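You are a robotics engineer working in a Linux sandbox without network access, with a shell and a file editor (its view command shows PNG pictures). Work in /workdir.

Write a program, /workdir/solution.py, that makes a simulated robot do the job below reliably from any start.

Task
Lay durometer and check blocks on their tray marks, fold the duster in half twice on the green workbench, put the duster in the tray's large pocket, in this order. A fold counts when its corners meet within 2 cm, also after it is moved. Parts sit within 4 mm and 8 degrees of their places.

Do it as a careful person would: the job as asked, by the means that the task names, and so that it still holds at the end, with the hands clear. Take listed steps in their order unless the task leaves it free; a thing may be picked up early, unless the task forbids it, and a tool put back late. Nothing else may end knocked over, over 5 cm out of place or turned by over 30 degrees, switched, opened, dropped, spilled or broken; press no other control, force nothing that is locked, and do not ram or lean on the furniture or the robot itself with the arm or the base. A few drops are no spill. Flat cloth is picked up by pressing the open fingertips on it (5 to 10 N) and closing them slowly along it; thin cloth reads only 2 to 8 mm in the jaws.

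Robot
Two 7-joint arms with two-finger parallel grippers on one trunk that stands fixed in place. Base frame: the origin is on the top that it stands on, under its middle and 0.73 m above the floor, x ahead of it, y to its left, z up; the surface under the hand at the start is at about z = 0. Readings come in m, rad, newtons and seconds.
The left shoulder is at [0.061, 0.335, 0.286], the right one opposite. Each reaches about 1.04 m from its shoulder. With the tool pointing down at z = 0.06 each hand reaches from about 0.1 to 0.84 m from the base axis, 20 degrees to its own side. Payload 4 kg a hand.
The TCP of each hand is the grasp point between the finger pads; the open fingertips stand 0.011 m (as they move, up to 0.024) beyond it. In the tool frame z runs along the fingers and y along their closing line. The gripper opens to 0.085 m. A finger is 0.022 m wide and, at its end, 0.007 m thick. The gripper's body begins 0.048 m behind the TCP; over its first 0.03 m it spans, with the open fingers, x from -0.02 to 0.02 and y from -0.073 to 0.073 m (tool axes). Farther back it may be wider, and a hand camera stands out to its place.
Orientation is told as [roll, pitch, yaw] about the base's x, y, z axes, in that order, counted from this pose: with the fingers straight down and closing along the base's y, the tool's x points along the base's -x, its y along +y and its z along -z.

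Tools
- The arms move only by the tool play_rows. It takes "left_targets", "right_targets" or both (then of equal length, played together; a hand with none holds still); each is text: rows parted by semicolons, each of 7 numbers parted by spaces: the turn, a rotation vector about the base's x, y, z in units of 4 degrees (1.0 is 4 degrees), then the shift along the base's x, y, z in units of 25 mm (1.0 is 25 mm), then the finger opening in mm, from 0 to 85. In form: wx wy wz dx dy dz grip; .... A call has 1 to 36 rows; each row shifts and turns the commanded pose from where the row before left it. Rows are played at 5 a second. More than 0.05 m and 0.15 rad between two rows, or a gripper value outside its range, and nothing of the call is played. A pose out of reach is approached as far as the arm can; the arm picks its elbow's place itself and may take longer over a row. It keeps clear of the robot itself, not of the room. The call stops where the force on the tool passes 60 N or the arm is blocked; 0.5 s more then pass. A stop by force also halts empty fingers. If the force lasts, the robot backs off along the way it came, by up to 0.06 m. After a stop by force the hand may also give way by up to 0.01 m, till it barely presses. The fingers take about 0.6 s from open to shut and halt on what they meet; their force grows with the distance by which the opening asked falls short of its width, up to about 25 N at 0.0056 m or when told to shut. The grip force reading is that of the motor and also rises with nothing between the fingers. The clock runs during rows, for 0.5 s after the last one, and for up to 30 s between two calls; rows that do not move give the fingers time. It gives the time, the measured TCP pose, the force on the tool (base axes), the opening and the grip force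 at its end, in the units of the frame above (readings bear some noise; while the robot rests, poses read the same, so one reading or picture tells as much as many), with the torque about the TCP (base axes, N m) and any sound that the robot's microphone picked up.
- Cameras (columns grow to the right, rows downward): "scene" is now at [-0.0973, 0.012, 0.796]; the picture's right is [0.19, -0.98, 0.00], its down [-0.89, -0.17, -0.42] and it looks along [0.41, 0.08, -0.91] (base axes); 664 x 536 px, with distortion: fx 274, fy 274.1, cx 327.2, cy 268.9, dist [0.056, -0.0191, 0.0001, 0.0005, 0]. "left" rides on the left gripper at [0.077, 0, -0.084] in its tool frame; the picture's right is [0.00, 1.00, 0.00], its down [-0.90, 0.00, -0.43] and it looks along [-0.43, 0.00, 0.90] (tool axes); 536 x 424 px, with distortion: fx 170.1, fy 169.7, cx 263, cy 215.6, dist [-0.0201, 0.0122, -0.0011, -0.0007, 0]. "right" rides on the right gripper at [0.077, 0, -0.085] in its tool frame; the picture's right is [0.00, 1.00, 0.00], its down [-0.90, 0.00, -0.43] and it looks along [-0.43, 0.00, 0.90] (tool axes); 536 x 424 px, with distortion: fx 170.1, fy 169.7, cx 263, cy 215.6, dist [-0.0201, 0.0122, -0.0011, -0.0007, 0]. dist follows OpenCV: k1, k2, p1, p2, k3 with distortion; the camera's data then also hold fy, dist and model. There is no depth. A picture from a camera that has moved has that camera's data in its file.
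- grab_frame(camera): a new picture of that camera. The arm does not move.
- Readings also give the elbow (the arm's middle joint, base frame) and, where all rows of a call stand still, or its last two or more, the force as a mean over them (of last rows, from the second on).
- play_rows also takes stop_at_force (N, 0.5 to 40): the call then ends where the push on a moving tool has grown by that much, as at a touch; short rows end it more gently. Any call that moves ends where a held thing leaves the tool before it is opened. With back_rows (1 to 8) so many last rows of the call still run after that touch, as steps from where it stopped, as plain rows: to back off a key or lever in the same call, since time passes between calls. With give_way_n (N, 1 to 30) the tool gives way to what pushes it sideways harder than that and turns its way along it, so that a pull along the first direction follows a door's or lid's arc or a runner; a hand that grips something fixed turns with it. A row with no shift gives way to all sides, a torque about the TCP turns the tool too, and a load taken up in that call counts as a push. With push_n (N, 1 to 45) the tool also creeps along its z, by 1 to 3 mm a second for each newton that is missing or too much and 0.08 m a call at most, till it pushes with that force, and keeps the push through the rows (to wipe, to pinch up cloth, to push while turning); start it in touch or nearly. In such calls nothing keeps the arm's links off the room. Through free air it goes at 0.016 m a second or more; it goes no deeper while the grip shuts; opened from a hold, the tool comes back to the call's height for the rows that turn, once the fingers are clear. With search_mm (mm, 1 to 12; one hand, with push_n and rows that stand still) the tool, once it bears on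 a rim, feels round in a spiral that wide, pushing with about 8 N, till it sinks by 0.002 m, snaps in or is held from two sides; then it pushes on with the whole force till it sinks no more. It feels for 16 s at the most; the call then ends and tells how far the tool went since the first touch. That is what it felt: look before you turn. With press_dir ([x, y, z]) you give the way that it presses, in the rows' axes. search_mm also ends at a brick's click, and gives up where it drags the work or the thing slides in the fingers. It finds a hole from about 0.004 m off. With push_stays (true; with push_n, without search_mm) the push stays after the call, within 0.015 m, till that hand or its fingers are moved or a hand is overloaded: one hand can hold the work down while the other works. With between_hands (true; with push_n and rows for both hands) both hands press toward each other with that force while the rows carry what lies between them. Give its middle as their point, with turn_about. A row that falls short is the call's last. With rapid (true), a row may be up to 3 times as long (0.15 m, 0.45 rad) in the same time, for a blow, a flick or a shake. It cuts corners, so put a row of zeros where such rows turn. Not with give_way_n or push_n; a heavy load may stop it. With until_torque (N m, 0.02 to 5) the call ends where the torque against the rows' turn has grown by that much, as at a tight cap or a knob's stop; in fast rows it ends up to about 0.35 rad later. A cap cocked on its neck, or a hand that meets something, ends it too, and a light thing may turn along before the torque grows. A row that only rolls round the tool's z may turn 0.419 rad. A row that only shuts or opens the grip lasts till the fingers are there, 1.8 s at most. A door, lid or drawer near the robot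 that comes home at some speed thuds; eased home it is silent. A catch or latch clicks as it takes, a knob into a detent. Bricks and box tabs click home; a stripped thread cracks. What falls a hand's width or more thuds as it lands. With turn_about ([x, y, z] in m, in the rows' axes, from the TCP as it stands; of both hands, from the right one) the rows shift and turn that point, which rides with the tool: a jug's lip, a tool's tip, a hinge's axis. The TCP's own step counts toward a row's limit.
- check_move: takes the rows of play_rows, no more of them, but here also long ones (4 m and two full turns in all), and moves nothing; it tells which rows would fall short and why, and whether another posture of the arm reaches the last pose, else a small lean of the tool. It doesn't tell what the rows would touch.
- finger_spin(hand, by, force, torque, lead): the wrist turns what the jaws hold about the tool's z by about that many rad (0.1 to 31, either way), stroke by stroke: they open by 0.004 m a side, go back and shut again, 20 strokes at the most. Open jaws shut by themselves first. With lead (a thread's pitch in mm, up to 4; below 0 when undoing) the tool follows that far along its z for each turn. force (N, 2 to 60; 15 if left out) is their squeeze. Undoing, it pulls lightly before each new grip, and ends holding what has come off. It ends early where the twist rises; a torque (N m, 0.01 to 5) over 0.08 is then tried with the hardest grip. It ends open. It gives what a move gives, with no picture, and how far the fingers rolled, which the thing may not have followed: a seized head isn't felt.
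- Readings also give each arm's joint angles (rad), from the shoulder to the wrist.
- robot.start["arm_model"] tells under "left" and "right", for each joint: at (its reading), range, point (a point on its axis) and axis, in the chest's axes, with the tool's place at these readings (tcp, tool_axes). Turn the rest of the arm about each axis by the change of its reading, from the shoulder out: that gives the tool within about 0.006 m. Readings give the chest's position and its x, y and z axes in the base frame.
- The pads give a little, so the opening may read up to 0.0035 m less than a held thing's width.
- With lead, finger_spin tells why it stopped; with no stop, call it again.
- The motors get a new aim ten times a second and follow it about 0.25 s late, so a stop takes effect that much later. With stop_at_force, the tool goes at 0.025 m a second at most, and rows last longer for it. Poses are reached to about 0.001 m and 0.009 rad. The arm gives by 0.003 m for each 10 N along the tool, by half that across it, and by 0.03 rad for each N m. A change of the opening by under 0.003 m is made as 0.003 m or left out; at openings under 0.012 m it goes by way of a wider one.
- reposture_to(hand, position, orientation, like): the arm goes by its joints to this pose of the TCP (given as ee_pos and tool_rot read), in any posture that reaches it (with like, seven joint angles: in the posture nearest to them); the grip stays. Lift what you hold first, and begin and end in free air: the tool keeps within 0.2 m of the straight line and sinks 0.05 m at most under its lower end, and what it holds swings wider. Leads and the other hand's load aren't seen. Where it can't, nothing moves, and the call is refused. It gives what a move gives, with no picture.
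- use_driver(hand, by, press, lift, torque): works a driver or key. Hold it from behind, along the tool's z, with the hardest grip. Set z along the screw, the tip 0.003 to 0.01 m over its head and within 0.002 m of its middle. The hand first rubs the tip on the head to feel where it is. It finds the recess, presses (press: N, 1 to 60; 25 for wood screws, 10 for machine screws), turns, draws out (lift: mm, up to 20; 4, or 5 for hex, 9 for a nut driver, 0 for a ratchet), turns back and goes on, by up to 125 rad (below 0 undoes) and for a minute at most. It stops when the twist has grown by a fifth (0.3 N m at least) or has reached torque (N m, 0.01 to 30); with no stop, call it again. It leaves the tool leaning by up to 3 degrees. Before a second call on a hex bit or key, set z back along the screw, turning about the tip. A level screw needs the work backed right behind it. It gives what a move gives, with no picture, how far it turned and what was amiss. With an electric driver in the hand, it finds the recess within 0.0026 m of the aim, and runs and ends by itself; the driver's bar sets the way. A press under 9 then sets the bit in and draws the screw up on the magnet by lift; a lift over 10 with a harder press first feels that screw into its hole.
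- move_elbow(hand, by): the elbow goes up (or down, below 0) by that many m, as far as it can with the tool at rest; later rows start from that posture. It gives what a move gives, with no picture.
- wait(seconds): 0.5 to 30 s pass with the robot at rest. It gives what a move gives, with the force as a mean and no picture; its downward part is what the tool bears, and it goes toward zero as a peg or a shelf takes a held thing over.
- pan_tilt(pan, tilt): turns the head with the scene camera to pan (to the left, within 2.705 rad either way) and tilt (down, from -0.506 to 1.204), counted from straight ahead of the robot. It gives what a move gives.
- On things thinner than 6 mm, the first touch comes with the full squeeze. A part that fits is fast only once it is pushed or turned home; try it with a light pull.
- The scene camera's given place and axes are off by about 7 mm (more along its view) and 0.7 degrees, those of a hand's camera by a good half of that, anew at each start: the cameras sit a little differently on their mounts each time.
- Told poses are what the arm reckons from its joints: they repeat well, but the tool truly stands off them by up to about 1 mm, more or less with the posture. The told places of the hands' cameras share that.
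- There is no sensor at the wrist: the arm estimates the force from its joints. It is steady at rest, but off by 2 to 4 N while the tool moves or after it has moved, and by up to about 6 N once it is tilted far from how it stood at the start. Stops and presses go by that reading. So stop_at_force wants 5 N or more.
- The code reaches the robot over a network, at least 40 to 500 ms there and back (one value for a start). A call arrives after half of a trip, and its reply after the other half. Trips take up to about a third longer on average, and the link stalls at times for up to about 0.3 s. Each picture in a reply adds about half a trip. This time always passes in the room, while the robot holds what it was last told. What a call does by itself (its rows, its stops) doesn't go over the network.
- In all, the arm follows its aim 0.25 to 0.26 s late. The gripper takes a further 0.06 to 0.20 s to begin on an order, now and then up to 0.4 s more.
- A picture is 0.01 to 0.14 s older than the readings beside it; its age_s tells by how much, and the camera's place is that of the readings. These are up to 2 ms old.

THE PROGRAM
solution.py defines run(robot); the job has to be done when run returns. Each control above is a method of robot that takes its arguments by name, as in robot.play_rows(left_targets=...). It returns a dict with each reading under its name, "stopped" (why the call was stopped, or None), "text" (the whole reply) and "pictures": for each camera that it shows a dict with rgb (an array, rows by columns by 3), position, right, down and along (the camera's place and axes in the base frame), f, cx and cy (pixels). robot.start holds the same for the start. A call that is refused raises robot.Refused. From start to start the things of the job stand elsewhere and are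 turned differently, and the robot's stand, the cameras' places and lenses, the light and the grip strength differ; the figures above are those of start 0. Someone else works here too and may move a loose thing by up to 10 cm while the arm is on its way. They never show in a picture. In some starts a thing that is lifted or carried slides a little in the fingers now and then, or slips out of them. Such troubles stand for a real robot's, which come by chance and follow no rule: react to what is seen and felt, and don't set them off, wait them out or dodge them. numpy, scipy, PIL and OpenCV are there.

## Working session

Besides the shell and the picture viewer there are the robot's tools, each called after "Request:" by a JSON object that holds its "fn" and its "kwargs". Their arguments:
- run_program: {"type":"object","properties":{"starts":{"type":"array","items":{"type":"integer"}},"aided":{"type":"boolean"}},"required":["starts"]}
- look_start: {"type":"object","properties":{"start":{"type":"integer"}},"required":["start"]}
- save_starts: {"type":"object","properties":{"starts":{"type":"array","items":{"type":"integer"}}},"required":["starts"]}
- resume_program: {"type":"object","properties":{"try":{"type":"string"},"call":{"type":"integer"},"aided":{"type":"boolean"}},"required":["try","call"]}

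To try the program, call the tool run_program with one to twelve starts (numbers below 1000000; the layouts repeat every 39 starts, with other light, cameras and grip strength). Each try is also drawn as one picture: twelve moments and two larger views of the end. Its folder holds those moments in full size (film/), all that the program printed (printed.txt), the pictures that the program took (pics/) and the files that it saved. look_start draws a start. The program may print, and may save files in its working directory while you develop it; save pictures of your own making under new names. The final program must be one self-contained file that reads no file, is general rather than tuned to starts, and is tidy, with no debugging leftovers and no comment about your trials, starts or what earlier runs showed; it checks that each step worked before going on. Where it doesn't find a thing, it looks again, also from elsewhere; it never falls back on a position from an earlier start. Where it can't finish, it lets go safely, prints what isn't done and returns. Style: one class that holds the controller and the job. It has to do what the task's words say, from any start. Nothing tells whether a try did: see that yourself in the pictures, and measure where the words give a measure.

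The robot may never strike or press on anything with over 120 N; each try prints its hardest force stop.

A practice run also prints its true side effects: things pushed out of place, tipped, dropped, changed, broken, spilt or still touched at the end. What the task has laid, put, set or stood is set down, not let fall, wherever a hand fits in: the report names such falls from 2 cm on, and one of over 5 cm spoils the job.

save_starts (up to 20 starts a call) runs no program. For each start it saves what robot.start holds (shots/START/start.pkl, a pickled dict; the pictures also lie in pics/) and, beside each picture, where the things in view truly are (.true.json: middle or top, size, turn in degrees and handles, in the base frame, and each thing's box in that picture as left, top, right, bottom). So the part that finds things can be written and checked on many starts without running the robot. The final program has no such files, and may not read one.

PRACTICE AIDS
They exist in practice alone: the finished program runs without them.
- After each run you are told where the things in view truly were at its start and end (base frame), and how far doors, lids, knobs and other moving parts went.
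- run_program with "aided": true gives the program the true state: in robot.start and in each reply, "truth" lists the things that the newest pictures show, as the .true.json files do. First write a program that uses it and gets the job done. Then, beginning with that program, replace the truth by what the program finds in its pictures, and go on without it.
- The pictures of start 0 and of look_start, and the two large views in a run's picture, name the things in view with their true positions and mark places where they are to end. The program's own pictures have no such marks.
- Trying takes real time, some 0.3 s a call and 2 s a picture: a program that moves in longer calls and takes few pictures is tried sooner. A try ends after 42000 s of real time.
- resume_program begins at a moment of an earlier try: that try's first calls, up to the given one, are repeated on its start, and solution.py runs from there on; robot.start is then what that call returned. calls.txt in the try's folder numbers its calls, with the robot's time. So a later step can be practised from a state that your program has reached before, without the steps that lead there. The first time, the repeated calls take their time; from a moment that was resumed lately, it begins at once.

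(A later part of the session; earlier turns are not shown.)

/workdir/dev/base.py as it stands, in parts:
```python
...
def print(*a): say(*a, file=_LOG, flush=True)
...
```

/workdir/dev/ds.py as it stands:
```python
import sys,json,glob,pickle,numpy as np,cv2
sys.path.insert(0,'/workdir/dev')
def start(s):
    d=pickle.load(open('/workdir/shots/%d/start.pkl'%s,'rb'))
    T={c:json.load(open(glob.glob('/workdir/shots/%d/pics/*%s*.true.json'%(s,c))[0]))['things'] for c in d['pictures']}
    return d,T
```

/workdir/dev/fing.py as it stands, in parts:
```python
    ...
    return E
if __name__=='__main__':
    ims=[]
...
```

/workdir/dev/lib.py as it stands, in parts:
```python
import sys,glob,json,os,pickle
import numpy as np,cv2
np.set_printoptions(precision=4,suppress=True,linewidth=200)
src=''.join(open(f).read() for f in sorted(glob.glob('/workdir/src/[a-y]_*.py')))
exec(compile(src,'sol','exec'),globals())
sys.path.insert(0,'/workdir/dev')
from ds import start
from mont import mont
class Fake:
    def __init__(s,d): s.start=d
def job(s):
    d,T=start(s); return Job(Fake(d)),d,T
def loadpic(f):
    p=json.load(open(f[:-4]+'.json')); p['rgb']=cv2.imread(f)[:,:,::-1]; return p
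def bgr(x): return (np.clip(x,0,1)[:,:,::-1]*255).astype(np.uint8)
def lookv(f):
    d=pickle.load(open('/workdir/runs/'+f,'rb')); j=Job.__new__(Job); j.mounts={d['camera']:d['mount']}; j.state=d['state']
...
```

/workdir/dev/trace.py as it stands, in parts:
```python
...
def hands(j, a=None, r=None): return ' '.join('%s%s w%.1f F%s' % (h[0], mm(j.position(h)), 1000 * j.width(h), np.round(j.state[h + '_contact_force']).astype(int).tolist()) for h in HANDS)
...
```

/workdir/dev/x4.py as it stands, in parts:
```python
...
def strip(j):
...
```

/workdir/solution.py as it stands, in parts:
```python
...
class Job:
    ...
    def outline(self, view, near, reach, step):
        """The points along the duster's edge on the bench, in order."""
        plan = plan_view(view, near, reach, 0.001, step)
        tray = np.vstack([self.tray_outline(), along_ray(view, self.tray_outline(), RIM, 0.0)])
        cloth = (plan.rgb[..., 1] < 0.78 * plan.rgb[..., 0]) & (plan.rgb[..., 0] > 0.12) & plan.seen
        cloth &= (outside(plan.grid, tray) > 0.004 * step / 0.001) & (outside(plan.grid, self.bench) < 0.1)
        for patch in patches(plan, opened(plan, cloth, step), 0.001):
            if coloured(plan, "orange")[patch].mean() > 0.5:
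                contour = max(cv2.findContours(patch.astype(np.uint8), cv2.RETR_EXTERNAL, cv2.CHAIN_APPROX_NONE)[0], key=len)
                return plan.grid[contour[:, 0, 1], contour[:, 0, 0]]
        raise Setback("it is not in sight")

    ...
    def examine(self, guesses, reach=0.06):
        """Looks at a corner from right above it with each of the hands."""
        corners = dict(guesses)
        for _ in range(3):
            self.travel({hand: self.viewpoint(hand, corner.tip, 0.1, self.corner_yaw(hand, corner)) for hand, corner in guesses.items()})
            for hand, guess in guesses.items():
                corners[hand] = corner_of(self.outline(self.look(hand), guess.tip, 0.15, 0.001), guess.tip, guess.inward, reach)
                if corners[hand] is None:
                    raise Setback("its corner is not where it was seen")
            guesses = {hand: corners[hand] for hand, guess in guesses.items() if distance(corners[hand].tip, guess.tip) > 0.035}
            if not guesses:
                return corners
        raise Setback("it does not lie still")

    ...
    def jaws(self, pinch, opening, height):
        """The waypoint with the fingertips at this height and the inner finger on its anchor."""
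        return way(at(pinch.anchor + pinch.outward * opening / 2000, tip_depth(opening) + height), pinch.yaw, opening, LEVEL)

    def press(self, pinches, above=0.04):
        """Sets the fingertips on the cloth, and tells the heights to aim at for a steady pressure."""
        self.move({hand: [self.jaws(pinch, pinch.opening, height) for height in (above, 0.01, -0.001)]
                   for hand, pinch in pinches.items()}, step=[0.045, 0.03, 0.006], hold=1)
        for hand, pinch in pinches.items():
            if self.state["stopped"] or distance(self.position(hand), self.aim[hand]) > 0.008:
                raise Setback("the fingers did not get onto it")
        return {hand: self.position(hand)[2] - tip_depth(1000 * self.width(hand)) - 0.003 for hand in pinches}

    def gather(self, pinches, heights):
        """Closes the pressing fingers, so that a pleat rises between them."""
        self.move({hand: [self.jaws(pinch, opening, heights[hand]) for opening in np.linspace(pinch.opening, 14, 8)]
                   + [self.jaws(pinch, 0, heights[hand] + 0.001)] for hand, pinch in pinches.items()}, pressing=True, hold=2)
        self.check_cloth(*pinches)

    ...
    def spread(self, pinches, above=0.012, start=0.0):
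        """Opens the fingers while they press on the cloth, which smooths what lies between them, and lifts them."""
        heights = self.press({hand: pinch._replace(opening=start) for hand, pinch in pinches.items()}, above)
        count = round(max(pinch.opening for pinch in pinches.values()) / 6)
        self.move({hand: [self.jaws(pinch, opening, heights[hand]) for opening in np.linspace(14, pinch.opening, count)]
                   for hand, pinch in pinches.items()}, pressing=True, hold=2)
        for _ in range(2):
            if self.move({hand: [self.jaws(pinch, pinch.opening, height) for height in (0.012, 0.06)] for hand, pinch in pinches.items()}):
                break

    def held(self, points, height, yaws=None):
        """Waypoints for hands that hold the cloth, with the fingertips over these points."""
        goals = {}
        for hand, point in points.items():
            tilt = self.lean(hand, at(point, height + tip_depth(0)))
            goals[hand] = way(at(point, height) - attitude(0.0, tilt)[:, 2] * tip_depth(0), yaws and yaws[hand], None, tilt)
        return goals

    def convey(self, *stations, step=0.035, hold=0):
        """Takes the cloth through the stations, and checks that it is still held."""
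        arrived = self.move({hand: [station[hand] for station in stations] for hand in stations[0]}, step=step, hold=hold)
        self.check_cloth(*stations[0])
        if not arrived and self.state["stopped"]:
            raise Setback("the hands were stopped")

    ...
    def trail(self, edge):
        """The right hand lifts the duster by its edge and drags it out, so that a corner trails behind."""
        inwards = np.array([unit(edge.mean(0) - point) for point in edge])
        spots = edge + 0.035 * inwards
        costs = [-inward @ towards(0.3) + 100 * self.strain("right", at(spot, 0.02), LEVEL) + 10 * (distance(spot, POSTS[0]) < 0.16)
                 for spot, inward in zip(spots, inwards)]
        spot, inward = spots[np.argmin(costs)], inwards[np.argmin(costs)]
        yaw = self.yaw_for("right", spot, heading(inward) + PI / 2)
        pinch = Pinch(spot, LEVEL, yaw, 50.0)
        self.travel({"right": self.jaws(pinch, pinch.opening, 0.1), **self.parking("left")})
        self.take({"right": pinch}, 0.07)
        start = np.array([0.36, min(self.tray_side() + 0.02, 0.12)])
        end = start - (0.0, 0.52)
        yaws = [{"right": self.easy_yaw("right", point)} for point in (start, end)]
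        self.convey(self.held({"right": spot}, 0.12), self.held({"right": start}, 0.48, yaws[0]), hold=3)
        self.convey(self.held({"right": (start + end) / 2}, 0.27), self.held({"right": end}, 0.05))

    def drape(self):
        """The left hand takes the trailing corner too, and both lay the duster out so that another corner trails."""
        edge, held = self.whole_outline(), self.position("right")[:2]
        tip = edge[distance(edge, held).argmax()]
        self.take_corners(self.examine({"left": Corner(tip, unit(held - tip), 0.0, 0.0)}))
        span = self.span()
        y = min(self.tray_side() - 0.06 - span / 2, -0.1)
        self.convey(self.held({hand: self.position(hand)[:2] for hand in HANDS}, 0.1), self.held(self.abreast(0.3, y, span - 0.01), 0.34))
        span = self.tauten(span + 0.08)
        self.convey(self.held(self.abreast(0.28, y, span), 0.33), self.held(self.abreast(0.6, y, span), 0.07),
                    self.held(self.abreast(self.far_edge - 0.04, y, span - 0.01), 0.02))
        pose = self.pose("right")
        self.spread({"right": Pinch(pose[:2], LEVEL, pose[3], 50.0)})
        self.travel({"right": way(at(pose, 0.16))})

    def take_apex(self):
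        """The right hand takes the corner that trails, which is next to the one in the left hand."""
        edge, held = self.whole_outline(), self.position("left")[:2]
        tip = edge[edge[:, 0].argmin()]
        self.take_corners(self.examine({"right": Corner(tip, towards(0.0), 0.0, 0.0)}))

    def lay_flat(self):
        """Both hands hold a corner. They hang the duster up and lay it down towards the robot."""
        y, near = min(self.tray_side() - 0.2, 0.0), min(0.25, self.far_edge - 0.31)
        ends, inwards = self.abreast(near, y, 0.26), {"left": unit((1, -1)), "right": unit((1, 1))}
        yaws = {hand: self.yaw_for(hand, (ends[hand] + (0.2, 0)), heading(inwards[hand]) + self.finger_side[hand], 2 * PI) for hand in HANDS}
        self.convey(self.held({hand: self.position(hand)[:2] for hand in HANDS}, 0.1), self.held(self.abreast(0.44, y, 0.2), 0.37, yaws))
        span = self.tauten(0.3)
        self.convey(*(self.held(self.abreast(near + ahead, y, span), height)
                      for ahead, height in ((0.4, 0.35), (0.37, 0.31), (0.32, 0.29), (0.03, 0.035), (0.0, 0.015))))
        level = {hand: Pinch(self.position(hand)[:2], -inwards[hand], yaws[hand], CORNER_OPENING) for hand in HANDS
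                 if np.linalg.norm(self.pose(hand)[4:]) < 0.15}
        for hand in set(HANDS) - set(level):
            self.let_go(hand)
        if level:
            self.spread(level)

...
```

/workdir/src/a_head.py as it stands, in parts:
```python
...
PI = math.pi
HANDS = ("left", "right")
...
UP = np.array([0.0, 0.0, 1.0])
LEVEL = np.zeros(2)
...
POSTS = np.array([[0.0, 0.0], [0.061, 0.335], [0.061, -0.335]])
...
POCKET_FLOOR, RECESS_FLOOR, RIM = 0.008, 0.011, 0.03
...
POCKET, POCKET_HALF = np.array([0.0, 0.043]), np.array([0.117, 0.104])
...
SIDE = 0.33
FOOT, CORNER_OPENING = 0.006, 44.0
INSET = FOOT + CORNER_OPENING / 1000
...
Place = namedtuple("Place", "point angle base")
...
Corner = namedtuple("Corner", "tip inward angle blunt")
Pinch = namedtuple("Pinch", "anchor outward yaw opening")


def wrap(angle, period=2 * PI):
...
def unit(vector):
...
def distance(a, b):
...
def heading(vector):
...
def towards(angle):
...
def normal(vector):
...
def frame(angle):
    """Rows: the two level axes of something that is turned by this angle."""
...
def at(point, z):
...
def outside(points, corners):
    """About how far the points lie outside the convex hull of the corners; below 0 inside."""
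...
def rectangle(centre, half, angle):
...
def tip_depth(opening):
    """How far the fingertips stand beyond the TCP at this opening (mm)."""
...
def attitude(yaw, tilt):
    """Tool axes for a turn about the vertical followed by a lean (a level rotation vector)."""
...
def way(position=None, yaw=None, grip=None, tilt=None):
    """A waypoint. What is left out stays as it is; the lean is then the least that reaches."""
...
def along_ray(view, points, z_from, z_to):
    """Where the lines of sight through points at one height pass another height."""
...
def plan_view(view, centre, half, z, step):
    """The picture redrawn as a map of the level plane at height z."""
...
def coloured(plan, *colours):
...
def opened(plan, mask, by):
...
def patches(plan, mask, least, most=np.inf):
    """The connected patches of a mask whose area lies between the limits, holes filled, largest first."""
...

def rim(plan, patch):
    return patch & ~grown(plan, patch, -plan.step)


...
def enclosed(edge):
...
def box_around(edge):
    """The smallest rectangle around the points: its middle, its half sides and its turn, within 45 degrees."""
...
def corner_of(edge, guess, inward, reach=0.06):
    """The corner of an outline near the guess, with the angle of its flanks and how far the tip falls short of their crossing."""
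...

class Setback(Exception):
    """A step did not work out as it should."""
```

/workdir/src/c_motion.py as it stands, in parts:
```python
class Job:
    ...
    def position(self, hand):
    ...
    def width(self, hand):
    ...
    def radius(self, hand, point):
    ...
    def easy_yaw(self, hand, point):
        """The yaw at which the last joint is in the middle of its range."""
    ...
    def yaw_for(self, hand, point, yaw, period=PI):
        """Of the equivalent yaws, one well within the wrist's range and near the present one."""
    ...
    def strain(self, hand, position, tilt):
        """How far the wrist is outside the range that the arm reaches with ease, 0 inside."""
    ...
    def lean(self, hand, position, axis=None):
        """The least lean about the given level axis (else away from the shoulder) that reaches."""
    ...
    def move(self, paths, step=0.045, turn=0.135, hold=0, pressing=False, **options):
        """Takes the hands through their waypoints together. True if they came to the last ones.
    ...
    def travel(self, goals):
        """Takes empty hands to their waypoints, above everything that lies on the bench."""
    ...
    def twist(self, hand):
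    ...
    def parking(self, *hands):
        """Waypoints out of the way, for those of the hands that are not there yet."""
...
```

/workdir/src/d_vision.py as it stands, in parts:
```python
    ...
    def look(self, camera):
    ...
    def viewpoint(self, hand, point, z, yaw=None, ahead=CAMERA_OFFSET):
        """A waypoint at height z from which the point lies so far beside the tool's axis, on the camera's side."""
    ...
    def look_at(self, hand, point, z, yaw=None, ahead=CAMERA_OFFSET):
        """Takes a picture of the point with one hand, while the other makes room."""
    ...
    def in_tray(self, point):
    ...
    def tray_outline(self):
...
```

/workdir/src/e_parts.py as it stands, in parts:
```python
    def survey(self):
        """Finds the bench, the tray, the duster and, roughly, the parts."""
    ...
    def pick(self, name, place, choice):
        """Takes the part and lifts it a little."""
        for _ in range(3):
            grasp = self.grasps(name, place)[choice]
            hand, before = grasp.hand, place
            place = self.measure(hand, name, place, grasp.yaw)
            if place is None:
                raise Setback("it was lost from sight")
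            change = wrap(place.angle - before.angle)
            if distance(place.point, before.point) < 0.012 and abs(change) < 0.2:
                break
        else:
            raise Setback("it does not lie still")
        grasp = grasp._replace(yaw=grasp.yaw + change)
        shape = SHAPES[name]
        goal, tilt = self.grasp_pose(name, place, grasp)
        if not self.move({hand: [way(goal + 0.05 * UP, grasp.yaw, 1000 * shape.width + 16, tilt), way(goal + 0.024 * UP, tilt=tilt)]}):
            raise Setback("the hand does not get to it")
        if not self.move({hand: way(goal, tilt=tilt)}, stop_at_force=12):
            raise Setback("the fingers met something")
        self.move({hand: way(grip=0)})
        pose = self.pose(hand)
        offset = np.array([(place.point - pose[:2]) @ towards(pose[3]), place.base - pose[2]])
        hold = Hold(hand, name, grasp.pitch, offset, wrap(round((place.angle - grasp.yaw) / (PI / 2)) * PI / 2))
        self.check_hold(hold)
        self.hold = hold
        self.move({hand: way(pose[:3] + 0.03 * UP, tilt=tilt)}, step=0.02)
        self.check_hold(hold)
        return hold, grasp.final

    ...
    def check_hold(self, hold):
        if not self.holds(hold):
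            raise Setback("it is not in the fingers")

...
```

View /workdir/v/a.png

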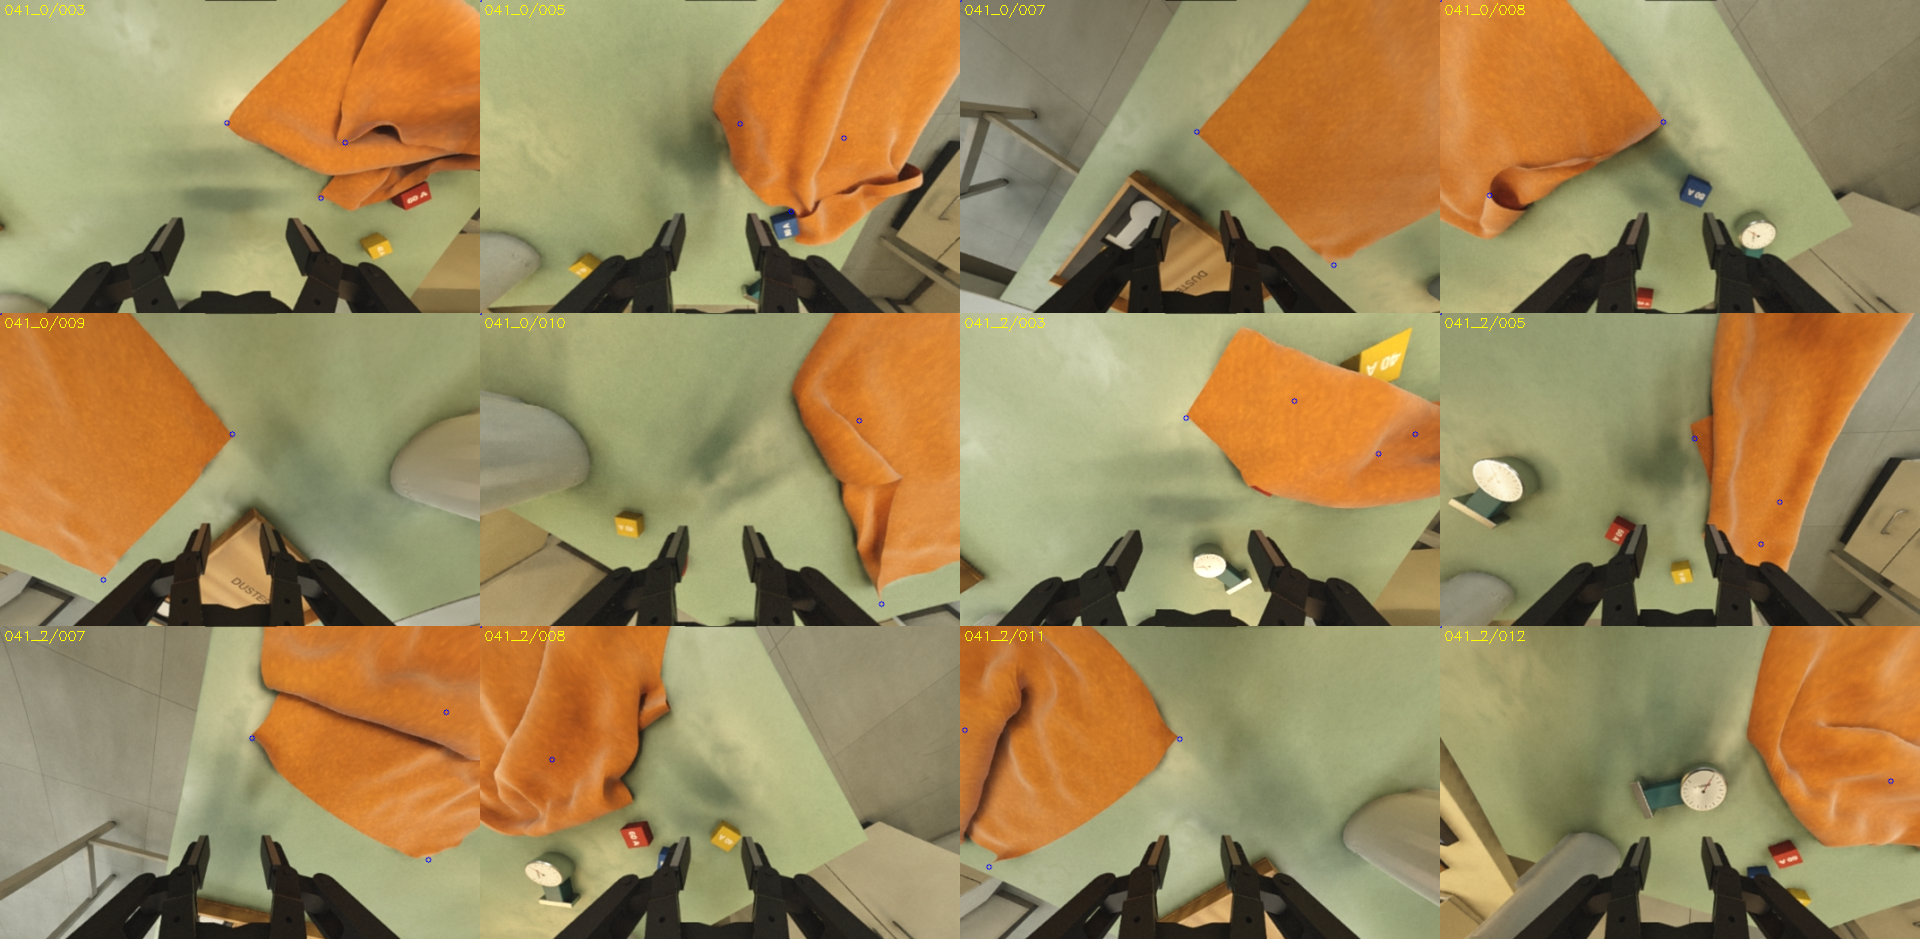

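```bash
cd /workdir; cp -r src /workdir/dev/src_041; python3 - <<'E'
p='src/a_head.py'; s=open(p).read()
s=s.replace('''Pinch = namedtuple("Pinch", "anchor outward yaw opening")
''','''Pinch = namedtuple("Pinch", "anchor outward yaw opening")
Sheet = namedtuple("Sheet", "edge middle half angle corners")
''')
s=s.replace('''class Setback(Exception):''','''def sharp_corners(edge):
    """The square and pointed corners of an outline."""
    polygon = cv2.approxPolyDP(edge.astype(np.float32), 0.006, True)[:, 0]
    corners = []
    for before, point, after in zip(np.roll(polygon, 1, axis=0), polygon, np.roll(polygon, -1, axis=0)):
        inward = unit(unit(before - point) + unit(after - point))
        corner = corner_of(edge, point, inward, 0.02) if inward @ (edge.mean(0) - point) > 0 else None
        if corner and is_sharp(corner, 2.0) and all(distance(corner.tip, other.tip) > 0.03 for other in corners):
            corners.append(corner)
    return corners


def is_sharp(corner, slack=1.0):
    return abs(corner.angle - PI / 2) < 0.2 * slack and corner.blunt < 0.007 * slack


def sheet_of(edge):
    """The rectangle that fits an outline best. Its corners run from far left by near left to far right."""
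    middle, half, angle = box_around(edge)
    fit = least_squares(lambda x: outside(edge, rectangle(x[:2], x[2:4], x[4])), [*middle, *half, angle],
                        x_scale=[1, 1, 1, 1, 6], loss="cauchy", f_scale=0.002).x
    middle, half, angle = fit[:2], fit[2:4], fit[4]
    return Sheet(edge, middle, half, angle, [Corner(tip, towards(angle + (2 * k - 3) * PI / 4), PI / 2, distance(edge, tip).min())
                                             for k, tip in enumerate(rectangle(middle, half, angle))])


class Setback(Exception):''')
open(p,'w').write(s)
E
cat > src/f_cloth.py <<'E'

    # ----------------------------------------------------- seeing the duster

    def outline(self, view, near, reach, step):
        """The points along the duster's edge on the bench, in order."""
        plan = plan_view(view, near, reach, 0.001, step)
        tray = np.vstack([self.tray_outline(), along_ray(view, self.tray_outline(), RIM, 0.0)])
        cloth = (plan.rgb[..., 1] < 0.78 * plan.rgb[..., 0]) & (plan.rgb[..., 0] > 0.12) & plan.seen
        cloth &= (outside(plan.grid, tray) > 4 * step) & (outside(plan.grid, self.bench) < 0.1)
        for patch in patches(plan, opened(plan, cloth, step), 0.001):
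            if coloured(plan, "orange")[patch].mean() > 0.5:
                return contour(plan, patch)
        raise Setback("it is not in sight")

    def whole_outline(self):
        return self.outline(self.look("scene"), (0.35, self.bench[:, 1].mean()), (0.36, 0.62), 0.003)

    def sheet(self, near, height=0.29):
        """The whole duster as the right hand sees it from above."""
        for _ in range(3):
            edge = self.outline(self.look_at("right", near, height, PI, 0.057), near, 0.32, 0.0015)
            middle = (edge.min(0) + edge.max(0)) / 2
            if distance(middle, near) < 0.04:
                break
            near = middle
        return sheet_of(edge)

    def locate(self):
        self.travel(self.parking(*HANDS))
        return self.sheet(self.whole_outline().mean(0))

    def corner_yaw(self, hand, corner):
        """A yaw with the jaws along the corner's bisector, if possible the one that suits the folding."""
        usual = self.yaw_for(hand, corner.tip, heading(corner.inward) + (-PI / 2 if hand == "left" else PI / 2), 2 * PI)
        return usual if abs(usual - self.easy_yaw(hand, corner.tip)) < 2.15 else self.yaw_for(hand, corner.tip, usual)

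    def corner(self, view, guess, reach=0.06):
        corner = corner_of(self.outline(view, guess.tip, 0.15, 0.001), guess.tip, guess.inward, reach)
        if corner is None:
            raise Setback("its corner is not where it was expected")
        return corner

    def examine(self, guesses):
        """Looks at a corner from right above it with each of the hands."""
        corners = {}
        for _ in range(3):
            self.travel({hand: self.viewpoint(hand, guess.tip, 0.1, self.corner_yaw(hand, guess)) for hand, guess in guesses.items()})
            corners.update({hand: self.corner(self.look(hand), guess) for hand, guess in guesses.items()})
            guesses = {hand: corners[hand] for hand, guess in guesses.items() if distance(corners[hand].tip, guess.tip) > 0.035}
            if not guesses:
                return corners
        raise Setback("it does not lie still")

    # --------------------------------------------------- fingers on the cloth

    def jaws(self, hand, pinch, opening, height):
        """The waypoint with the fingertips at this height and the inner finger on its anchor."""
        tilt = self.lean(hand, at(pinch.anchor + pinch.outward * pinch.opening / 4000, 0.02), normal(towards(pinch.yaw)))
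        tips = at(pinch.anchor + pinch.outward * opening / 2000, height + 0.011 * math.sin(np.linalg.norm(tilt)))
        return way(tips - attitude(pinch.yaw, tilt)[:, 2] * tip_depth(opening), pinch.yaw, opening, tilt)

    def press(self, pinches, above, start=None):
        """Sets the fingertips on the cloth, and tells the heights to aim at for a steady pressure."""
        self.move({hand: [self.jaws(hand, pinch, pinch.opening if start is None else start, height) for height in (above, 0.01, -0.001)]
                   for hand, pinch in pinches.items()}, step=[0.045, 0.03, 0.006], hold=1)
        if self.state["stopped"] or any(distance(self.position(hand), self.aim[hand]) > 0.008 for hand in pinches):
            raise Setback("the fingers did not get onto it")
        return {hand: self.position(hand)[2] - self.aim[hand][2] - 0.004 for hand in pinches}

    def gather(self, pinches, heights):
        """Closes the pressing fingers, so that a pleat rises between them."""
        self.move({hand: [self.jaws(hand, pinch, opening, heights[hand]) for opening in np.linspace(pinch.opening, 14, 8)]
                   + [self.jaws(hand, pinch, 0, heights[hand] + 0.001)] for hand, pinch in pinches.items()}, pressing=True, hold=2)

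    def has_cloth(self, hand):
        return self.grip[hand] == 0 and self.width(hand) > 0.0007

    def check_cloth(self, *hands):
        if not all(self.has_cloth(hand) for hand in hands):
            raise Setback("it is not in the fingers")

    def take(self, pinches, above=0.04):
        self.gather(pinches, self.press(pinches, above))
        self.check_cloth(*pinches)

    def take_corners(self, corners):
        pinches = {hand: Pinch(corner.tip + INSET * corner.inward, -corner.inward, self.corner_yaw(hand, corner), CORNER_OPENING)
                   for hand, corner in corners.items()}
        self.take(pinches)
        self.finger_side.update({hand: wrap(pinch.yaw - heading(-pinch.outward)) for hand, pinch in pinches.items()})

    def spread(self, pinches, above=0.012, start=0.0):
        """Opens the fingers while they press on the cloth, which smooths what lies between them, and lifts them."""
        heights = self.press(pinches, above, start)
        count = round(max(pinch.opening for pinch in pinches.values()) / 6)
        self.move({hand: [self.jaws(hand, pinch, opening, heights[hand]) for opening in np.linspace(14, pinch.opening, count)]
                   for hand, pinch in pinches.items()}, pressing=True, hold=2)
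        for _ in range(2):
            if self.move({hand: [self.jaws(hand, pinch, pinch.opening, height) for height in (0.012, 0.06)] for hand, pinch in pinches.items()}):
                break

    def unhand(self, *hands, opening=22.0):
        """Opens the fingers where they are and lifts them off."""
        poses = {hand: self.pose(hand) for hand in hands}
        self.move({hand: [way(grip=opening)] + [way(pose[:3] + rise * UP, tilt=pose[4:]) for rise in (0.003, 0.015, 0.07)]
                   for hand, pose in poses.items()}, step=0.03)

    def fingertips(self, hand):
        pose = self.pose(hand)
        return pose[:3] + attitude(pose[3], pose[4:])[:, 2] * tip_depth(1000 * self.width(hand))

    def held(self, points, height, yaws=None):
        """Waypoints for hands that hold the cloth, with the fingertips over these points."""
        goals = {}
        for hand, point in points.items():
            tilt = self.lean(hand, at(point, height + tip_depth(0)))
            goals[hand] = way(at(point, height) - attitude(0.0, tilt)[:, 2] * tip_depth(0), yaws and yaws[hand], None, tilt)
        return goals

    def convey(self, *stations, step=0.035, hold=0):
        """Takes the cloth through the stations, and checks that it is still held."""
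        self.move({hand: [station[hand] for station in stations] for hand in stations[0]}, step=step, hold=hold)
        if self.state["stopped"]:
            raise Setback("the hands were stopped")
        self.check_cloth(*stations[0])

    def abreast(self, x, y, span):
        return {"left": np.array([x, y + span / 2]), "right": np.array([x, y - span / 2])}

    def span(self):
        return distance(self.fingertips("left"), self.fingertips("right"))

    def tauten(self, most):
        """Draws the hands apart until the cloth between them is taut, and tells at what distance it just hangs slack."""
        apart = at(unit((self.position("left") - self.position("right"))[:2]), 0.0) * (most - self.span()) / 2
        self.move({hand: way(self.position(hand) + sense * apart, tilt=self.pose(hand)[4:]) for hand, sense in zip(HANDS, (1, -1))},
                  step=0.003, stop_at_force=7)
        self.check_cloth(*HANDS)
        return self.span() - 0.006

    def hang(self, y, span, yaws=None):
        """Lifts the duster clear of the bench, with the hands side by side."""
        self.convey(self.held({hand: self.fingertips(hand)[:2] for hand in HANDS}, 0.06), self.held(self.abreast(0.42, y, span), 0.34, yaws))

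    def over_edge(self, y, span, length):
        """Stations that draw the hanging duster in over the bench's far edge, so that no corner tucks itself under."""
        return [self.held(self.abreast(self.far_edge + ahead, y, span), height)
                for ahead, height in ((0.055, 0.33), (0.055, length - 0.06), (-0.07, length - 0.13))]

    def put_down(self):
        """Lays whatever the hands still hold of the duster on the bench, and frees them."""
        holders = [hand for hand in HANDS if self.has_cloth(hand)]
        idle = [hand for hand in HANDS if hand not in holders]
        if idle:
            self.unhand(*idle, opening=50.0)
            self.travel(self.parking(*idle))
        if holders:
            points = self.abreast(0.32, self.workplace(), min(self.span() - 0.02, 0.24) if len(holders) == 2 else 0.0)
            points = {hand: points[hand] for hand in holders}
            height = max(self.fingertips(hand)[2] for hand in holders)
            stations = [self.held({hand: point + (ahead, 0.0) for hand, point in points.items()}, z) for ahead, z in ((0.08, max(height, 0.1)), (0.0, 0.02))]
            self.move({hand: [station[hand] for station in stations] for hand in holders}, step=0.035)
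            self.unhand(*holders, opening=50.0)
E
cat > src/g_unfold.py <<'E'

    # ------------------------------------------------------------- unfolding

    def tray_side(self):
        return self.tray_outline()[:, 1].min()

    def workplace(self):
        """The line beside the tray along which the duster is spread and folded."""
        return min(self.tray_side() - 0.2, -0.03)

    def trail(self, edge, side):
        """The right hand lifts the duster by its edge and drags it out, so that a corner trails behind."""
        inwards = np.array([unit(edge.mean(0) - point) for point in edge])
        spots = edge + 0.035 * inwards
        costs = [-inward @ towards(side) + 100 * self.strain("right", at(spot, 0.02), LEVEL) + 10 * (distance(spot, POSTS[0]) < 0.16)
                 + 10 * (spot[0] > self.far_edge - 0.04 or outside(spot, self.tray_outline()) < 0.06) for spot, inward in zip(spots, inwards)]
        spot, inward = spots[np.argmin(costs)], inwards[np.argmin(costs)]
        pinch = Pinch(spot, LEVEL, self.yaw_for("right", spot, heading(inward) + PI / 2), 50.0)
        self.travel({"right": self.jaws("right", pinch, pinch.opening, 0.1), **self.parking("left")})
        self.take({"right": pinch}, 0.07)
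        start = np.array([0.36, min(self.tray_side() + 0.02, 0.12)])
        end = start - (0.0, 0.52)
        self.convey(self.held({"right": spot}, 0.12), self.held({"right": start}, 0.48, {"right": self.easy_yaw("right", start)}), hold=3)
        self.convey(self.held({"right": (start + end) / 2}, 0.27), self.held({"right": end}, 0.05))

    def drape(self):
        """The left hand takes the trailing corner too, and both lay the duster out so that another corner trails."""
        edge, held = self.whole_outline(), self.fingertips("right")[:2]
        tip = edge[distance(edge, held).argmax()]
        self.take_corners(self.examine({"left": Corner(tip, unit(held - tip), 0.0, 0.0)}))
        left = np.array([min(self.far_edge - 0.31, 0.24), min(self.tray_side() - 0.06, 0.06)])
        self.hang(left[1] - 0.17, self.span() - 0.01)
        span = self.tauten(0.45) - 0.004
        lag = min(0.33 - left[0], span / 2)
        ends = {"left": left, "right": left + (lag, -math.sqrt(span ** 2 - lag ** 2))}
        self.convey(*self.over_edge(left[1] - span / 2, span, 0.23), self.held(ends, 0.02))
        self.spread({"right": Pinch(ends["right"], LEVEL, self.pose("right")[3], 50.0)})
        return ends

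    def take_apex(self, ends):
        """The right hand takes the corner that trails, which is next to the one in the left hand."""
        line = unit(ends["right"] - ends["left"])
        near = ends["left"] + 0.19 * (line + normal(line))
        self.travel({"right": self.viewpoint("right", near, 0.22, PI, 0.057)})
        edge = self.outline(self.look("right"), near, 0.3, 0.0015)
        tip = edge[(edge @ normal(line) - (distance(edge, ends["left"]) > SIDE)).argmax()]
        self.take_corners(self.examine({"right": Corner(tip, -normal(line), 0.0, 0.0)}))

    def holding_yaw(self, hand, degrees, point):
        """The yaw at which the finger that took the inner side of a corner stands in this direction, mirrored for the left hand."""
        inward = math.radians(-degrees if hand == "left" else degrees)
        return self.yaw_for(hand, point, inward + self.finger_side[hand], 2 * PI)

    def lay_flat(self, face_up):
        """Both hands hold a corner. They hang the duster up and lay it down towards the robot.

        A corner that will lie with the same face up as it was taken is smoothed as it is released.
        Where that is not known, the cloth tells: it is longer between the hands when it is not twisted.
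        """
        y, near = self.workplace(), min(self.far_edge - 0.32, 0.25)
        points = self.abreast(0.42, y, 0.2)

        def yaws(turned):
            return {hand: self.holding_yaw(hand, 45 if face_up.get(hand) else turned, points[hand]) for hand in HANDS}

        unknown = [hand for hand in HANDS if hand not in face_up]
        self.hang(y, 0.19, yaws(135))
        span = self.tauten(0.3)
        for hand in unknown:
            face_up[hand] = True
            self.convey(self.held(self.abreast(0.42, y, span - 0.035), 0.34, yaws(135)))
            other = self.tauten(0.3)
            face_up[hand], span = other > span, max(other, span)
            self.convey(self.held(self.abreast(0.42, y, min(span, other) - 0.01), 0.34, yaws(135)))
        ends = self.abreast(near, y, span - 0.004)
        self.convey(*self.over_edge(y, span, SIDE - 0.035), self.held(self.abreast(near + 0.08, y, span - 0.01), 0.04, yaws(200)),
                    self.held(ends, 0.01, yaws(225)))
        loose = [hand for hand in HANDS if not face_up[hand]]
        if loose:
            self.unhand(*loose)
        if len(loose) < 2:
            self.spread({hand: Pinch(ends[hand], unit((-1, 1 if hand == "left" else -1)), self.pose(hand)[3], CORNER_OPENING)
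                         for hand in HANDS if face_up[hand]})
        return np.array([near + SIDE / 2 - 0.035, y])

    def comb(self, corner):
        """Unrolls a turned-up corner: one finger pins the cloth while the other strokes it outwards."""
        anchor = corner.tip + 0.1 * corner.inward
        hand = min(HANDS, key=lambda hand: 100 * self.strain(hand, at(anchor - 0.02 * corner.inward, 0.02), LEVEL) + self.radius(hand, anchor))
        pinch = Pinch(anchor, -corner.inward, self.yaw_for(hand, anchor, heading(corner.inward) + PI / 2), 85.0)
        self.travel({hand: self.jaws(hand, pinch, 14.0, 0.07), **self.parking(HANDS[hand == "left"])})
        self.spread({hand: pinch}, 0.05, 14.0)

    def is_square(self, sheet):
        return enclosed(sheet.edge) > 0.85 * SIDE ** 2 and np.abs(2 * sheet.half - SIDE).max() < 0.025

    def blunt(self, sheet):
        return [corner for corner in sheet.corners if corner.blunt > 0.008]

    def adjacent_corners(self, edge, turn_over):
        """Two corners of one side that the hands can take, and whether the duster will then keep its face up."""
        corners, options = sharp_corners(edge), []
        for left in corners:
            for right in corners:
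                line = unit(right.tip - left.tip)
                face_up = left.inward @ normal(line) > 0
                across = normal(line) * (1 if face_up else -1)
                square = min(left.inward @ unit(line + across), right.inward @ unit(across - line)) > 0.9
                if square and 0.29 < distance(left.tip, right.tip) < SIDE + 0.02 and line[1] < 0.3:
                    cost = sum(30 * self.strain(hand, at(corner.tip + 0.04 * corner.inward, 0.02), LEVEL) + 30 * corner.blunt
                               + 10 * (corner.tip[0] > self.far_edge) for hand, corner in zip(HANDS, (left, right)))
                    options.append((cost + (face_up == turn_over), {"left": left, "right": right}, face_up))
        best = min(options, key=lambda option: option[0], default=None)
        return best[1:] if best and best[0] < 3 else None

    def spread_out(self):
        """Gets the duster to lie flat and square, with four pointed corners."""
        sheet, area = None, 0.0
        for attempt in range(10):
            try:
                sheet = sheet or self.locate()
                if self.is_square(sheet):
                    for corner in self.blunt(sheet):
                        self.comb(corner)
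                    sheet = self.sheet(sheet.middle) if self.blunt(sheet) else sheet
                    if self.is_square(sheet) and not self.blunt(sheet):
                        return sheet
                pair = self.adjacent_corners(sheet.edge, self.is_square(sheet))
                gaining, area = self.is_square(sheet) or enclosed(sheet.edge) > 1.1 * area, enclosed(sheet.edge)
                if pair and gaining:
                    self.take_corners(self.examine(pair[0]))
                    sheet = self.sheet(self.lay_flat(dict.fromkeys(HANDS, pair[1])))
                else:
                    self.trail(sheet.edge, 0.3 + 1.3 * attempt)
                    self.take_apex(self.drape())
                    sheet, area = self.sheet(self.lay_flat({"right": False})), 0.0
            except Setback as setback:
                print("duster: %s" % setback)
                self.put_down()
                sheet = None
        raise Setback("the duster is not spread out")
E
cat > src/h_fold.py <<'E'

    # --------------------------------------------------------------- folding

    def fold_once(self, sheet):
        """Hangs the duster up by its far corners, lays its lower half down and brings the held corners onto the free ones."""
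        self.take_corners(self.examine({"left": sheet.corners[0], "right": sheet.corners[3]}))
        y, far, span = self.workplace(), 0.47, SIDE - math.sqrt(2) * INSET - 0.004
        points = self.abreast(0.42, y, span)
        self.hang(y, span - 0.004, {hand: self.holding_yaw(hand, 135, points[hand]) for hand in HANDS})
        self.convey(*self.over_edge(y, span, SIDE - 0.035), self.held(self.abreast(far - 0.215, y, span), 0.14),
                    self.held(self.abreast(far - 0.2, y, span), 0.115), hold=1)
        tips = self.abreast(far, y, SIDE)
        corners = {hand: self.corner(self.look(hand), Corner(tips[hand], unit((-1, -sense)), 0.0, 0.0)) for hand, sense in zip(HANDS, (1, -1))}
        line = corners["left"].tip - corners["right"].tip
        if not all(is_sharp(corner, 1.5) for corner in corners.values()) or abs(np.linalg.norm(line) - SIDE) > 0.015:
            raise Setback("its lower corners do not lie flat")
        back = normal(unit(line))
        pinches = {}
        for hand, sense in zip(HANDS, (1, -1)):
            inward = unit(back - sense * unit(line))
            pinches[hand] = Pinch(corners[hand].tip + INSET * inward, -inward,
                                  self.yaw_for(hand, tips[hand], heading(inward) + self.finger_side[hand], 2 * PI), CORNER_OPENING)
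        yaws = {hand: pinch.yaw for hand, pinch in pinches.items()}
        self.convey(*(self.held({hand: pinch.anchor + short * back for hand, pinch in pinches.items()}, height, yaws)
                      for short, height in ((0.15, 0.112), (0.112, 0.108), (0.05, 0.075), (0.018, 0.03))), step=0.03)
        self.spread(pinches)
        return (corners["left"].tip + corners["right"].tip) / 2 + back * SIDE / 4

    def asymmetry(self, hand, strip):
        """By how much the folded strip is longer to the left of the hand than to its right."""
        local = (self.outline(self.look(hand), self.position(hand)[:2], 0.2, 0.001) - self.position(hand)[:2]) @ frame(strip.angle).T
        inwards = local[:, 0] * (1 if hand == "left" else -1)
        ends = local[(inwards > 0.0) & (inwards < 0.04), 1]
        return np.percentile(ends, 90) + np.percentile(ends, 10)

    def fold_again(self, strip):
        """Pinches the strip along its middle, lifts it so that it doubles and lays it down towards the tray."""
        along = towards(strip.angle)
        spots = {"left": strip.middle + along * (strip.half[0] - 0.14), "right": strip.middle + along * (strip.half[0] - 0.02)}
        pinches = {hand: Pinch(spots[hand], LEVEL, self.yaw_for(hand, spots[hand], strip.angle + turn, 2 * PI), 59.0)
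                   for hand, turn in zip(HANDS, (0.0, PI))}
        self.travel({hand: self.jaws(hand, pinch._replace(anchor=pinch.anchor + 0.06 * sense * normal(along)), pinch.opening, 0.08)
                     for (hand, pinch), sense in zip(pinches.items(), (1, -1))})
        for _ in range(3):
            heights = self.press(pinches, 0.05)
            for hand in ("right", "left"):
                self.gather({hand: pinches[hand]}, heights)
            offsets = [self.asymmetry(hand, strip) for hand in HANDS]
            if all(0.003 < self.width(hand) < 0.008 for hand in HANDS) and np.abs(offsets).max() < 0.014:
                break
            self.spread(pinches)
        else:
            raise Setback("it was not pinched along its middle")
        spots["left"] = spots["left"] - 0.002 * along

        def station(shift, height):
            return self.held({hand: spot + shift * normal(along) for hand, spot in spots.items()}, height)

        self.convey(station(0.0, 0.05), station(-0.03, 0.12), station(-0.08, 0.17), step=0.03, hold=2)
        self.convey(station(-0.08, 0.15), station(-0.04, 0.12), station(0.09, 0.025), station(0.11, 0.008), step=0.025)
        self.unhand(*HANDS, opening=30.0)
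        return strip.middle + 0.035 * normal(along)

    def stow(self, packet):
        """Takes the folded duster by its last crease and draws it over the tray's rim into the pocket."""
        across = normal(towards(packet.angle))
        crease = packet.middle + across * packet.half[1]
        pinch = Pinch(crease - 0.012 * across, LEVEL, self.yaw_for("left", crease, packet.angle + PI, 2 * PI), 44.0)
        self.travel({"left": self.jaws("left", pinch, pinch.opening, 0.08), **self.parking("right")})
        self.move({"left": [self.jaws("left", pinch, opening, height) for opening, height in ((44.0, 0.04), (44.0, 0.004), (0.0, 0.004))]}, step=0.02, hold=2)
        self.check_cloth("left")
        pocket, rim_side = self.in_tray(POCKET), self.tray_side()
        yaw = {"left": self.yaw_for("left", pocket, PI, 2 * PI)}
        self.convey(self.held({"left": pinch.anchor + 0.01 * across}, 0.03), self.held({"left": (pocket[0], rim_side - 0.01)}, 0.07, yaw),
                    self.held({"left": pocket}, 0.06), self.held({"left": pocket + (0.0, 0.075)}, POCKET_FLOOR + 0.008), step=0.025)
        self.unhand("left", opening=30.0)
E
python3 - <<'E'
p='/workdir/src/a_head.py'; s=open(p).read()
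s=s.replace('''def rim(plan, patch):''','''def contour(plan, patch):
    """The points along the patch's edge, in order."""
    longest = max(cv2.findContours(patch.astype(np.uint8), cv2.RETR_EXTERNAL, cv2.CHAIN_APPROX_NONE)[0], key=len)
    return plan.grid[longest[:, 0, 1], longest[:, 0, 0]]


def rim(plan, patch):''')
open(p,'w').write(s)
E
cd dev; cat > t_sheet.py <<'E'
from lib import *
import time
for f in sys.argv[1:]:
    j,v,d=lookv(f); s=int(f.split('start')[1].split('/')[0]); k,_,_=job(s); k.survey(); k.state=j.state
    e=k.outline(v,(0.35,0.0),(0.36,0.62),0.003) if d['camera']=='scene' else k.outline(v,v.place[:2],0.32,0.0015)
    t=time.time(); sh=sheet_of(e); 
    print(f,sh.middle,sh.half,sh.angle,[round(c.blunt,3) for c in sh.corners],time.time()-t)
    print(sharp_corners(e)); print(k.adjacent_corners(e,False))
E
python3 t_sheet.py 041_start0/look_006.pkl 041_start2/look_006.pkl 041_start0/look_001.pkl
```

```text
041_start0/look_006.pkl [ 0.3707 -0.0157] [0.1646 0.1488] -0.029229921411823366 [np.float64(0.004), np.float64(0.007), np.float64(0.054), np.float64(0.001)] 0.023762941360473633
[Corner(tip=array([0.2134, 0.1316]), inward=array([ 0.677, -0.736]), angle=1.6542686700192197, blunt=np.float64(0.004490149818835447)), Corner(tip=array([ 0.2253, -0.1087]), inward=array([0.7408, 0.6717]), angle=1.9137091497589158, blunt=np.float64(0.008563149974825077)), Corner(tip=array([ 0.5305, -0.1907]), inward=array([-0.5787,  0.8155]), angle=1.3620172933012105, blunt=np.float64(0.0028238766626950255)), Corner(tip=array([0.5345, 0.1285]), inward=array([-0.7106, -0.7036]), angle=1.5609196336918736, blunt=np.float64(0.004542629855182552))]
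({'left': Corner(tip=array([0.5345, 0.1285]), inward=array([-0.7106, -0.7036]), angle=1.5609196336918736, blunt=np.float64(0.004542629855182552)), 'right': Corner(tip=array([0.2134, 0.1316]), inward=array([ 0.677, -0.736]), angle=1.6542686700192197, blunt=np.float64(0.004490149818835447))}, np.True_)
041_start2/look_006.pkl [ 0.3182 -0.0393] [0.1539 0.0902] -0.20213074386728783 [np.float64(0.014), np.float64(0.016), np.float64(0.042), np.float64(0.034)] 0.03016972541809082
[Corner(tip=array([0.1815, 0.0636]), inward=array([ 0.6258, -0.7799]), angle=1.6175525841095348, blunt=np.float64(0.007093719599613722))]
None
041_start0/look_001.pkl [ 0.4161 -0.0587] [0.0928 0.0838] 0.546417915311229 [np.float64(0.038), np.float64(0.018), np.float64(0.028), np.float64(0.009)] 0.018659114837646484
[Corner(tip=array([ 0.3137, -0.0268]), inward=array([ 0.9203, -0.3913]), angle=1.8045017924923987, blunt=np.float64(0.010026264169412139)), Corner(tip=array([ 0.5285, -0.0894]), inward=array([-0.917 ,  0.3989]), angle=1.502180190078298, blunt=np.float64(0.012666366532411301))]
None
```

```bash
cd /workdir/dev; cat > mock.py <<'E'
from lib import *
def poly(P):
    P=np.array(P,float); return np.vstack([np.linspace(a,b,max(2,int(distance(a,b)/0.0015)),endpoint=False) for a,b in zip(P,np.roll(P,-1,0))])
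class Mock(Job):
    def setup(j,xc,yc):
        j.P={h:Job.pose(j,h) for h in HANDS}; j.far_edge=xc+.34; j.bench=rectangle(np.array([xc,yc]),np.array([.34,.55]),0); j.tray=Place(np.array([xc+.14,yc+.262]),PI/2,0)
        j.shape=poly(rectangle(np.array([xc+.12,yc-.1]),.09,.3)); j.rep={}; j.stage=''; j.state['stopped']=None; j.w=.0019; j.rows=0; j.taut=.26
    def pose(j,h): return j.P[h].copy()
    def position(j,h): return j.P[h][:3].copy()
    def width(j,h): return max(j.w,j.grip[h]/1000)
    def raise_elbow(j,h): pass
    def look(j,c): return None
    def outline(j,*a): return j.shape
    def play(j,rows,**o):
        n=len(next(iter(rows.values()))); j.rows+=n+3
        for h,R in rows.items():
            R=np.array(R); assert np.linalg.norm(R[:,3:6],axis=1).max()<=2 and np.linalg.norm(R[:,:3],axis=1).max()*4<=8.59,(j.stage,R)
            j.P[h]=j.aim[h].copy(); p=j.P[h]; r=j.rep.setdefault(j.stage,{}).setdefault(h[0],[0,0,0,9])
            r[:]=max(r[0],np.linalg.norm(p[4:])),max(r[1],j.strain(h,p[:3],p[4:])),max(r[2],abs(j.twist(h))),r[3]
        return True
    def held(j,points,height,yaws=None):
        g=Job.held(j,points,height,yaws)
        for h,(p,y,_,t) in g.items():
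            r=j.rep.setdefault(j.stage,{}).setdefault(h[0],[0,0,0,9])
            r[:]=max(r[0],np.linalg.norm(t)),max(r[1],j.strain(h,p,t)),max(r[2],abs((j.P[h][3] if y is None else y)-j.easy_yaw(h,p))),r[3]
        return g
    def tauten(j,most): return Job.tauten(j,min(most,j.taut))
def script(j):
    j.stage='trail'; s=j.locate(); j.trail(s.edge,.3); p=j.position('right')[:2]
    j.shape=poly([p,p+(.1,.17),p+(0,.28),p+(-.1,.17)]); j.taut=.36
    j.stage='drape'; e=j.drape(); l=unit(e['right']-e['left']); j.shape=poly([e['left'],e['left']+.2*l+.23*normal(l),e['left']+.46*l]); j.taut=.265
    j.stage='apex'; j.take_apex(e)
    j.stage='lay'; m=j.lay_flat({'right':False}); j.shape=poly(rectangle(m,.165,.03))
    j.stage='comb'; s=j.sheet(m); assert j.is_square(s) and not j.blunt(s),s.corners
    j.comb(s.corners[1]); j.comb(s.corners[2])
    j.stage='relay'; pair=j.adjacent_corners(s.edge,False); j.take_corners(j.examine(pair[0])); j.lay_flat(dict.fromkeys(HANDS,pair[1])); s=j.sheet(m)
    j.stage='f1'; oe=j.over_edge
    def over(*a): j.shape=poly(rectangle(np.array([.47-.165,j.workplace()]),.165,.02)); return oe(*a)
    j.over_edge=over; m=j.fold_once(s); j.shape=poly(rectangle(m,np.array([.0825,.165]),.02)); j.w=.004
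    j.stage='f2'; m=j.fold_again(j.sheet(m,.2)); j.shape=poly(rectangle(m,.08,.02))
    j.stage='stow'; j.stow(j.sheet(m,.2)); j.put_down(); j.grip['left']=0; j.put_down(); j.grip={h:0 for h in HANDS}; j.put_down()
if __name__=='__main__':
  for xc,yc in [(.17,.133),(.27,.133),(.27,-.117),(.17,-.117),(.22,-.167)]:
    d,T=start(0); j=Mock(Fake(d)); j.setup(xc,yc); script(j)
    print(xc,yc,'t',j.rows/5)
    print('   ',' | '.join(k+' '+' '.join('%s:%.2f%s/%.1f'%(h,r[0],'!%.3f'%r[1] if r[1]>.002 else '',r[2]) for h,r in v.items()) for k,v in j.rep.items()))
E
python3 mock.py
```

```text
Traceback (most recent call last):
  File "/workdir/dev/mock.py", line 44, in <module>
    d,T=start(0); j=Mock(Fake(d)); j.setup(xc,yc); script(j)
                                   ~~~~~~~^^^^^^^
  File "/workdir/dev/mock.py", line 6, in setup
    j.P={h:Job.pose(j,h) for h in HANDS}; j.far_edge=xc+.34; j.bench=rectangle(np.array([xc,yc]),np.array([.34,.55]),0); j.tray=Place(np.array([xc+.14,yc+.262]),PI/2,0)
           ~~~~~~~~^^^^^
  File "sol", line 304, in pose
  File "/workdir/dev/mock.py", line 9, in position
    def position(j,h): return j.P[h][:3].copy()
                              ^^^
AttributeError: 'Mock' object has no attribute 'P'
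```

```bash
cd /workdir/dev; sed -i 's/j.P={h:Job.pose(j,h) for h in HANDS}/j.P={h:Job(j.robot).pose(h) for h in HANDS}/' mock.py; python3 mock.py
```

```text
0.17 0.133 t 226.2
    trail l:0.00/1.5 r:0.26/1.5 | drape l:0.00/1.5 r:0.00/1.2 | apex r:0.00/1.1 | lay l:0.00/1.7 r:0.12/1.1 | comb r:0.00/1.3 l:0.00/0.9 | relay l:0.00!0.009/1.6 r:0.44/2.1 | f1 l:0.00/0.5 r:0.00/0.3 | f2 r:0.00/1.2 l:0.00/2.0 | stow r:0.00/2.7 l:0.08/1.5
0.27 0.133 t 226.6
    trail l:0.00/1.5 r:0.26/1.5 | drape l:0.24/1.5 r:0.06/1.2 | apex r:0.00/1.1 | lay l:0.20/1.7 r:0.14/1.3 | comb r:0.00/1.8 l:0.00/1.1 | relay l:0.20/1.6 r:0.22!0.009/1.9 | f1 l:0.20/0.5 r:0.14/0.3 | f2 r:0.00/1.2 l:0.00/2.0 | stow r:0.00/2.7 l:0.00/1.5
0.27 -0.117 t 227.4
    trail l:0.00/1.5 r:0.16/2.0 | drape l:0.38/1.5 r:0.06/1.3 | apex r:0.00/1.3 | lay l:0.38/2.0 r:0.22/1.9 | comb r:0.00/0.9 l:0.00/0.9 | relay l:0.38/1.4 r:0.36/1.3 | f1 l:0.38/0.7 r:0.06/0.6 | f2 r:0.00/0.9 l:0.00/1.8 | stow r:0.00/1.9 l:0.00/2.1
0.17 -0.117 t 230.4
    trail l:0.00/1.5 r:0.16/1.5 | drape l:0.14/1.6 r:0.00/1.3 | apex r:0.00/1.3 | lay l:0.16/2.0 r:0.44/1.8 | comb r:0.00/1.0 l:0.00/1.0 | relay l:0.16/2.4 r:0.60/2.0 | f1 l:0.16/0.7 r:0.00/0.6 | f2 r:0.00/0.9 l:0.00/1.8 | stow r:0.00/1.9 l:0.06/2.2
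0.22 -0.167 t 233.0
    trail l:0.00/1.5 r:0.12/1.5 | drape l:0.34!0.003/1.6 r:0.00/1.4 | apex r:0.00/1.4 | lay l:0.36/2.3 r:0.26/2.1 | comb r:0.00/0.7 l:0.04!0.014/1.5 | relay l:0.36/2.3 r:0.34/2.3 | f1 l:0.36/0.7 r:0.00/0.7 | f2 r:0.00/0.8 l:0.12/1.7 | stow r:0.00/1.6 l:0.02/2.3
```

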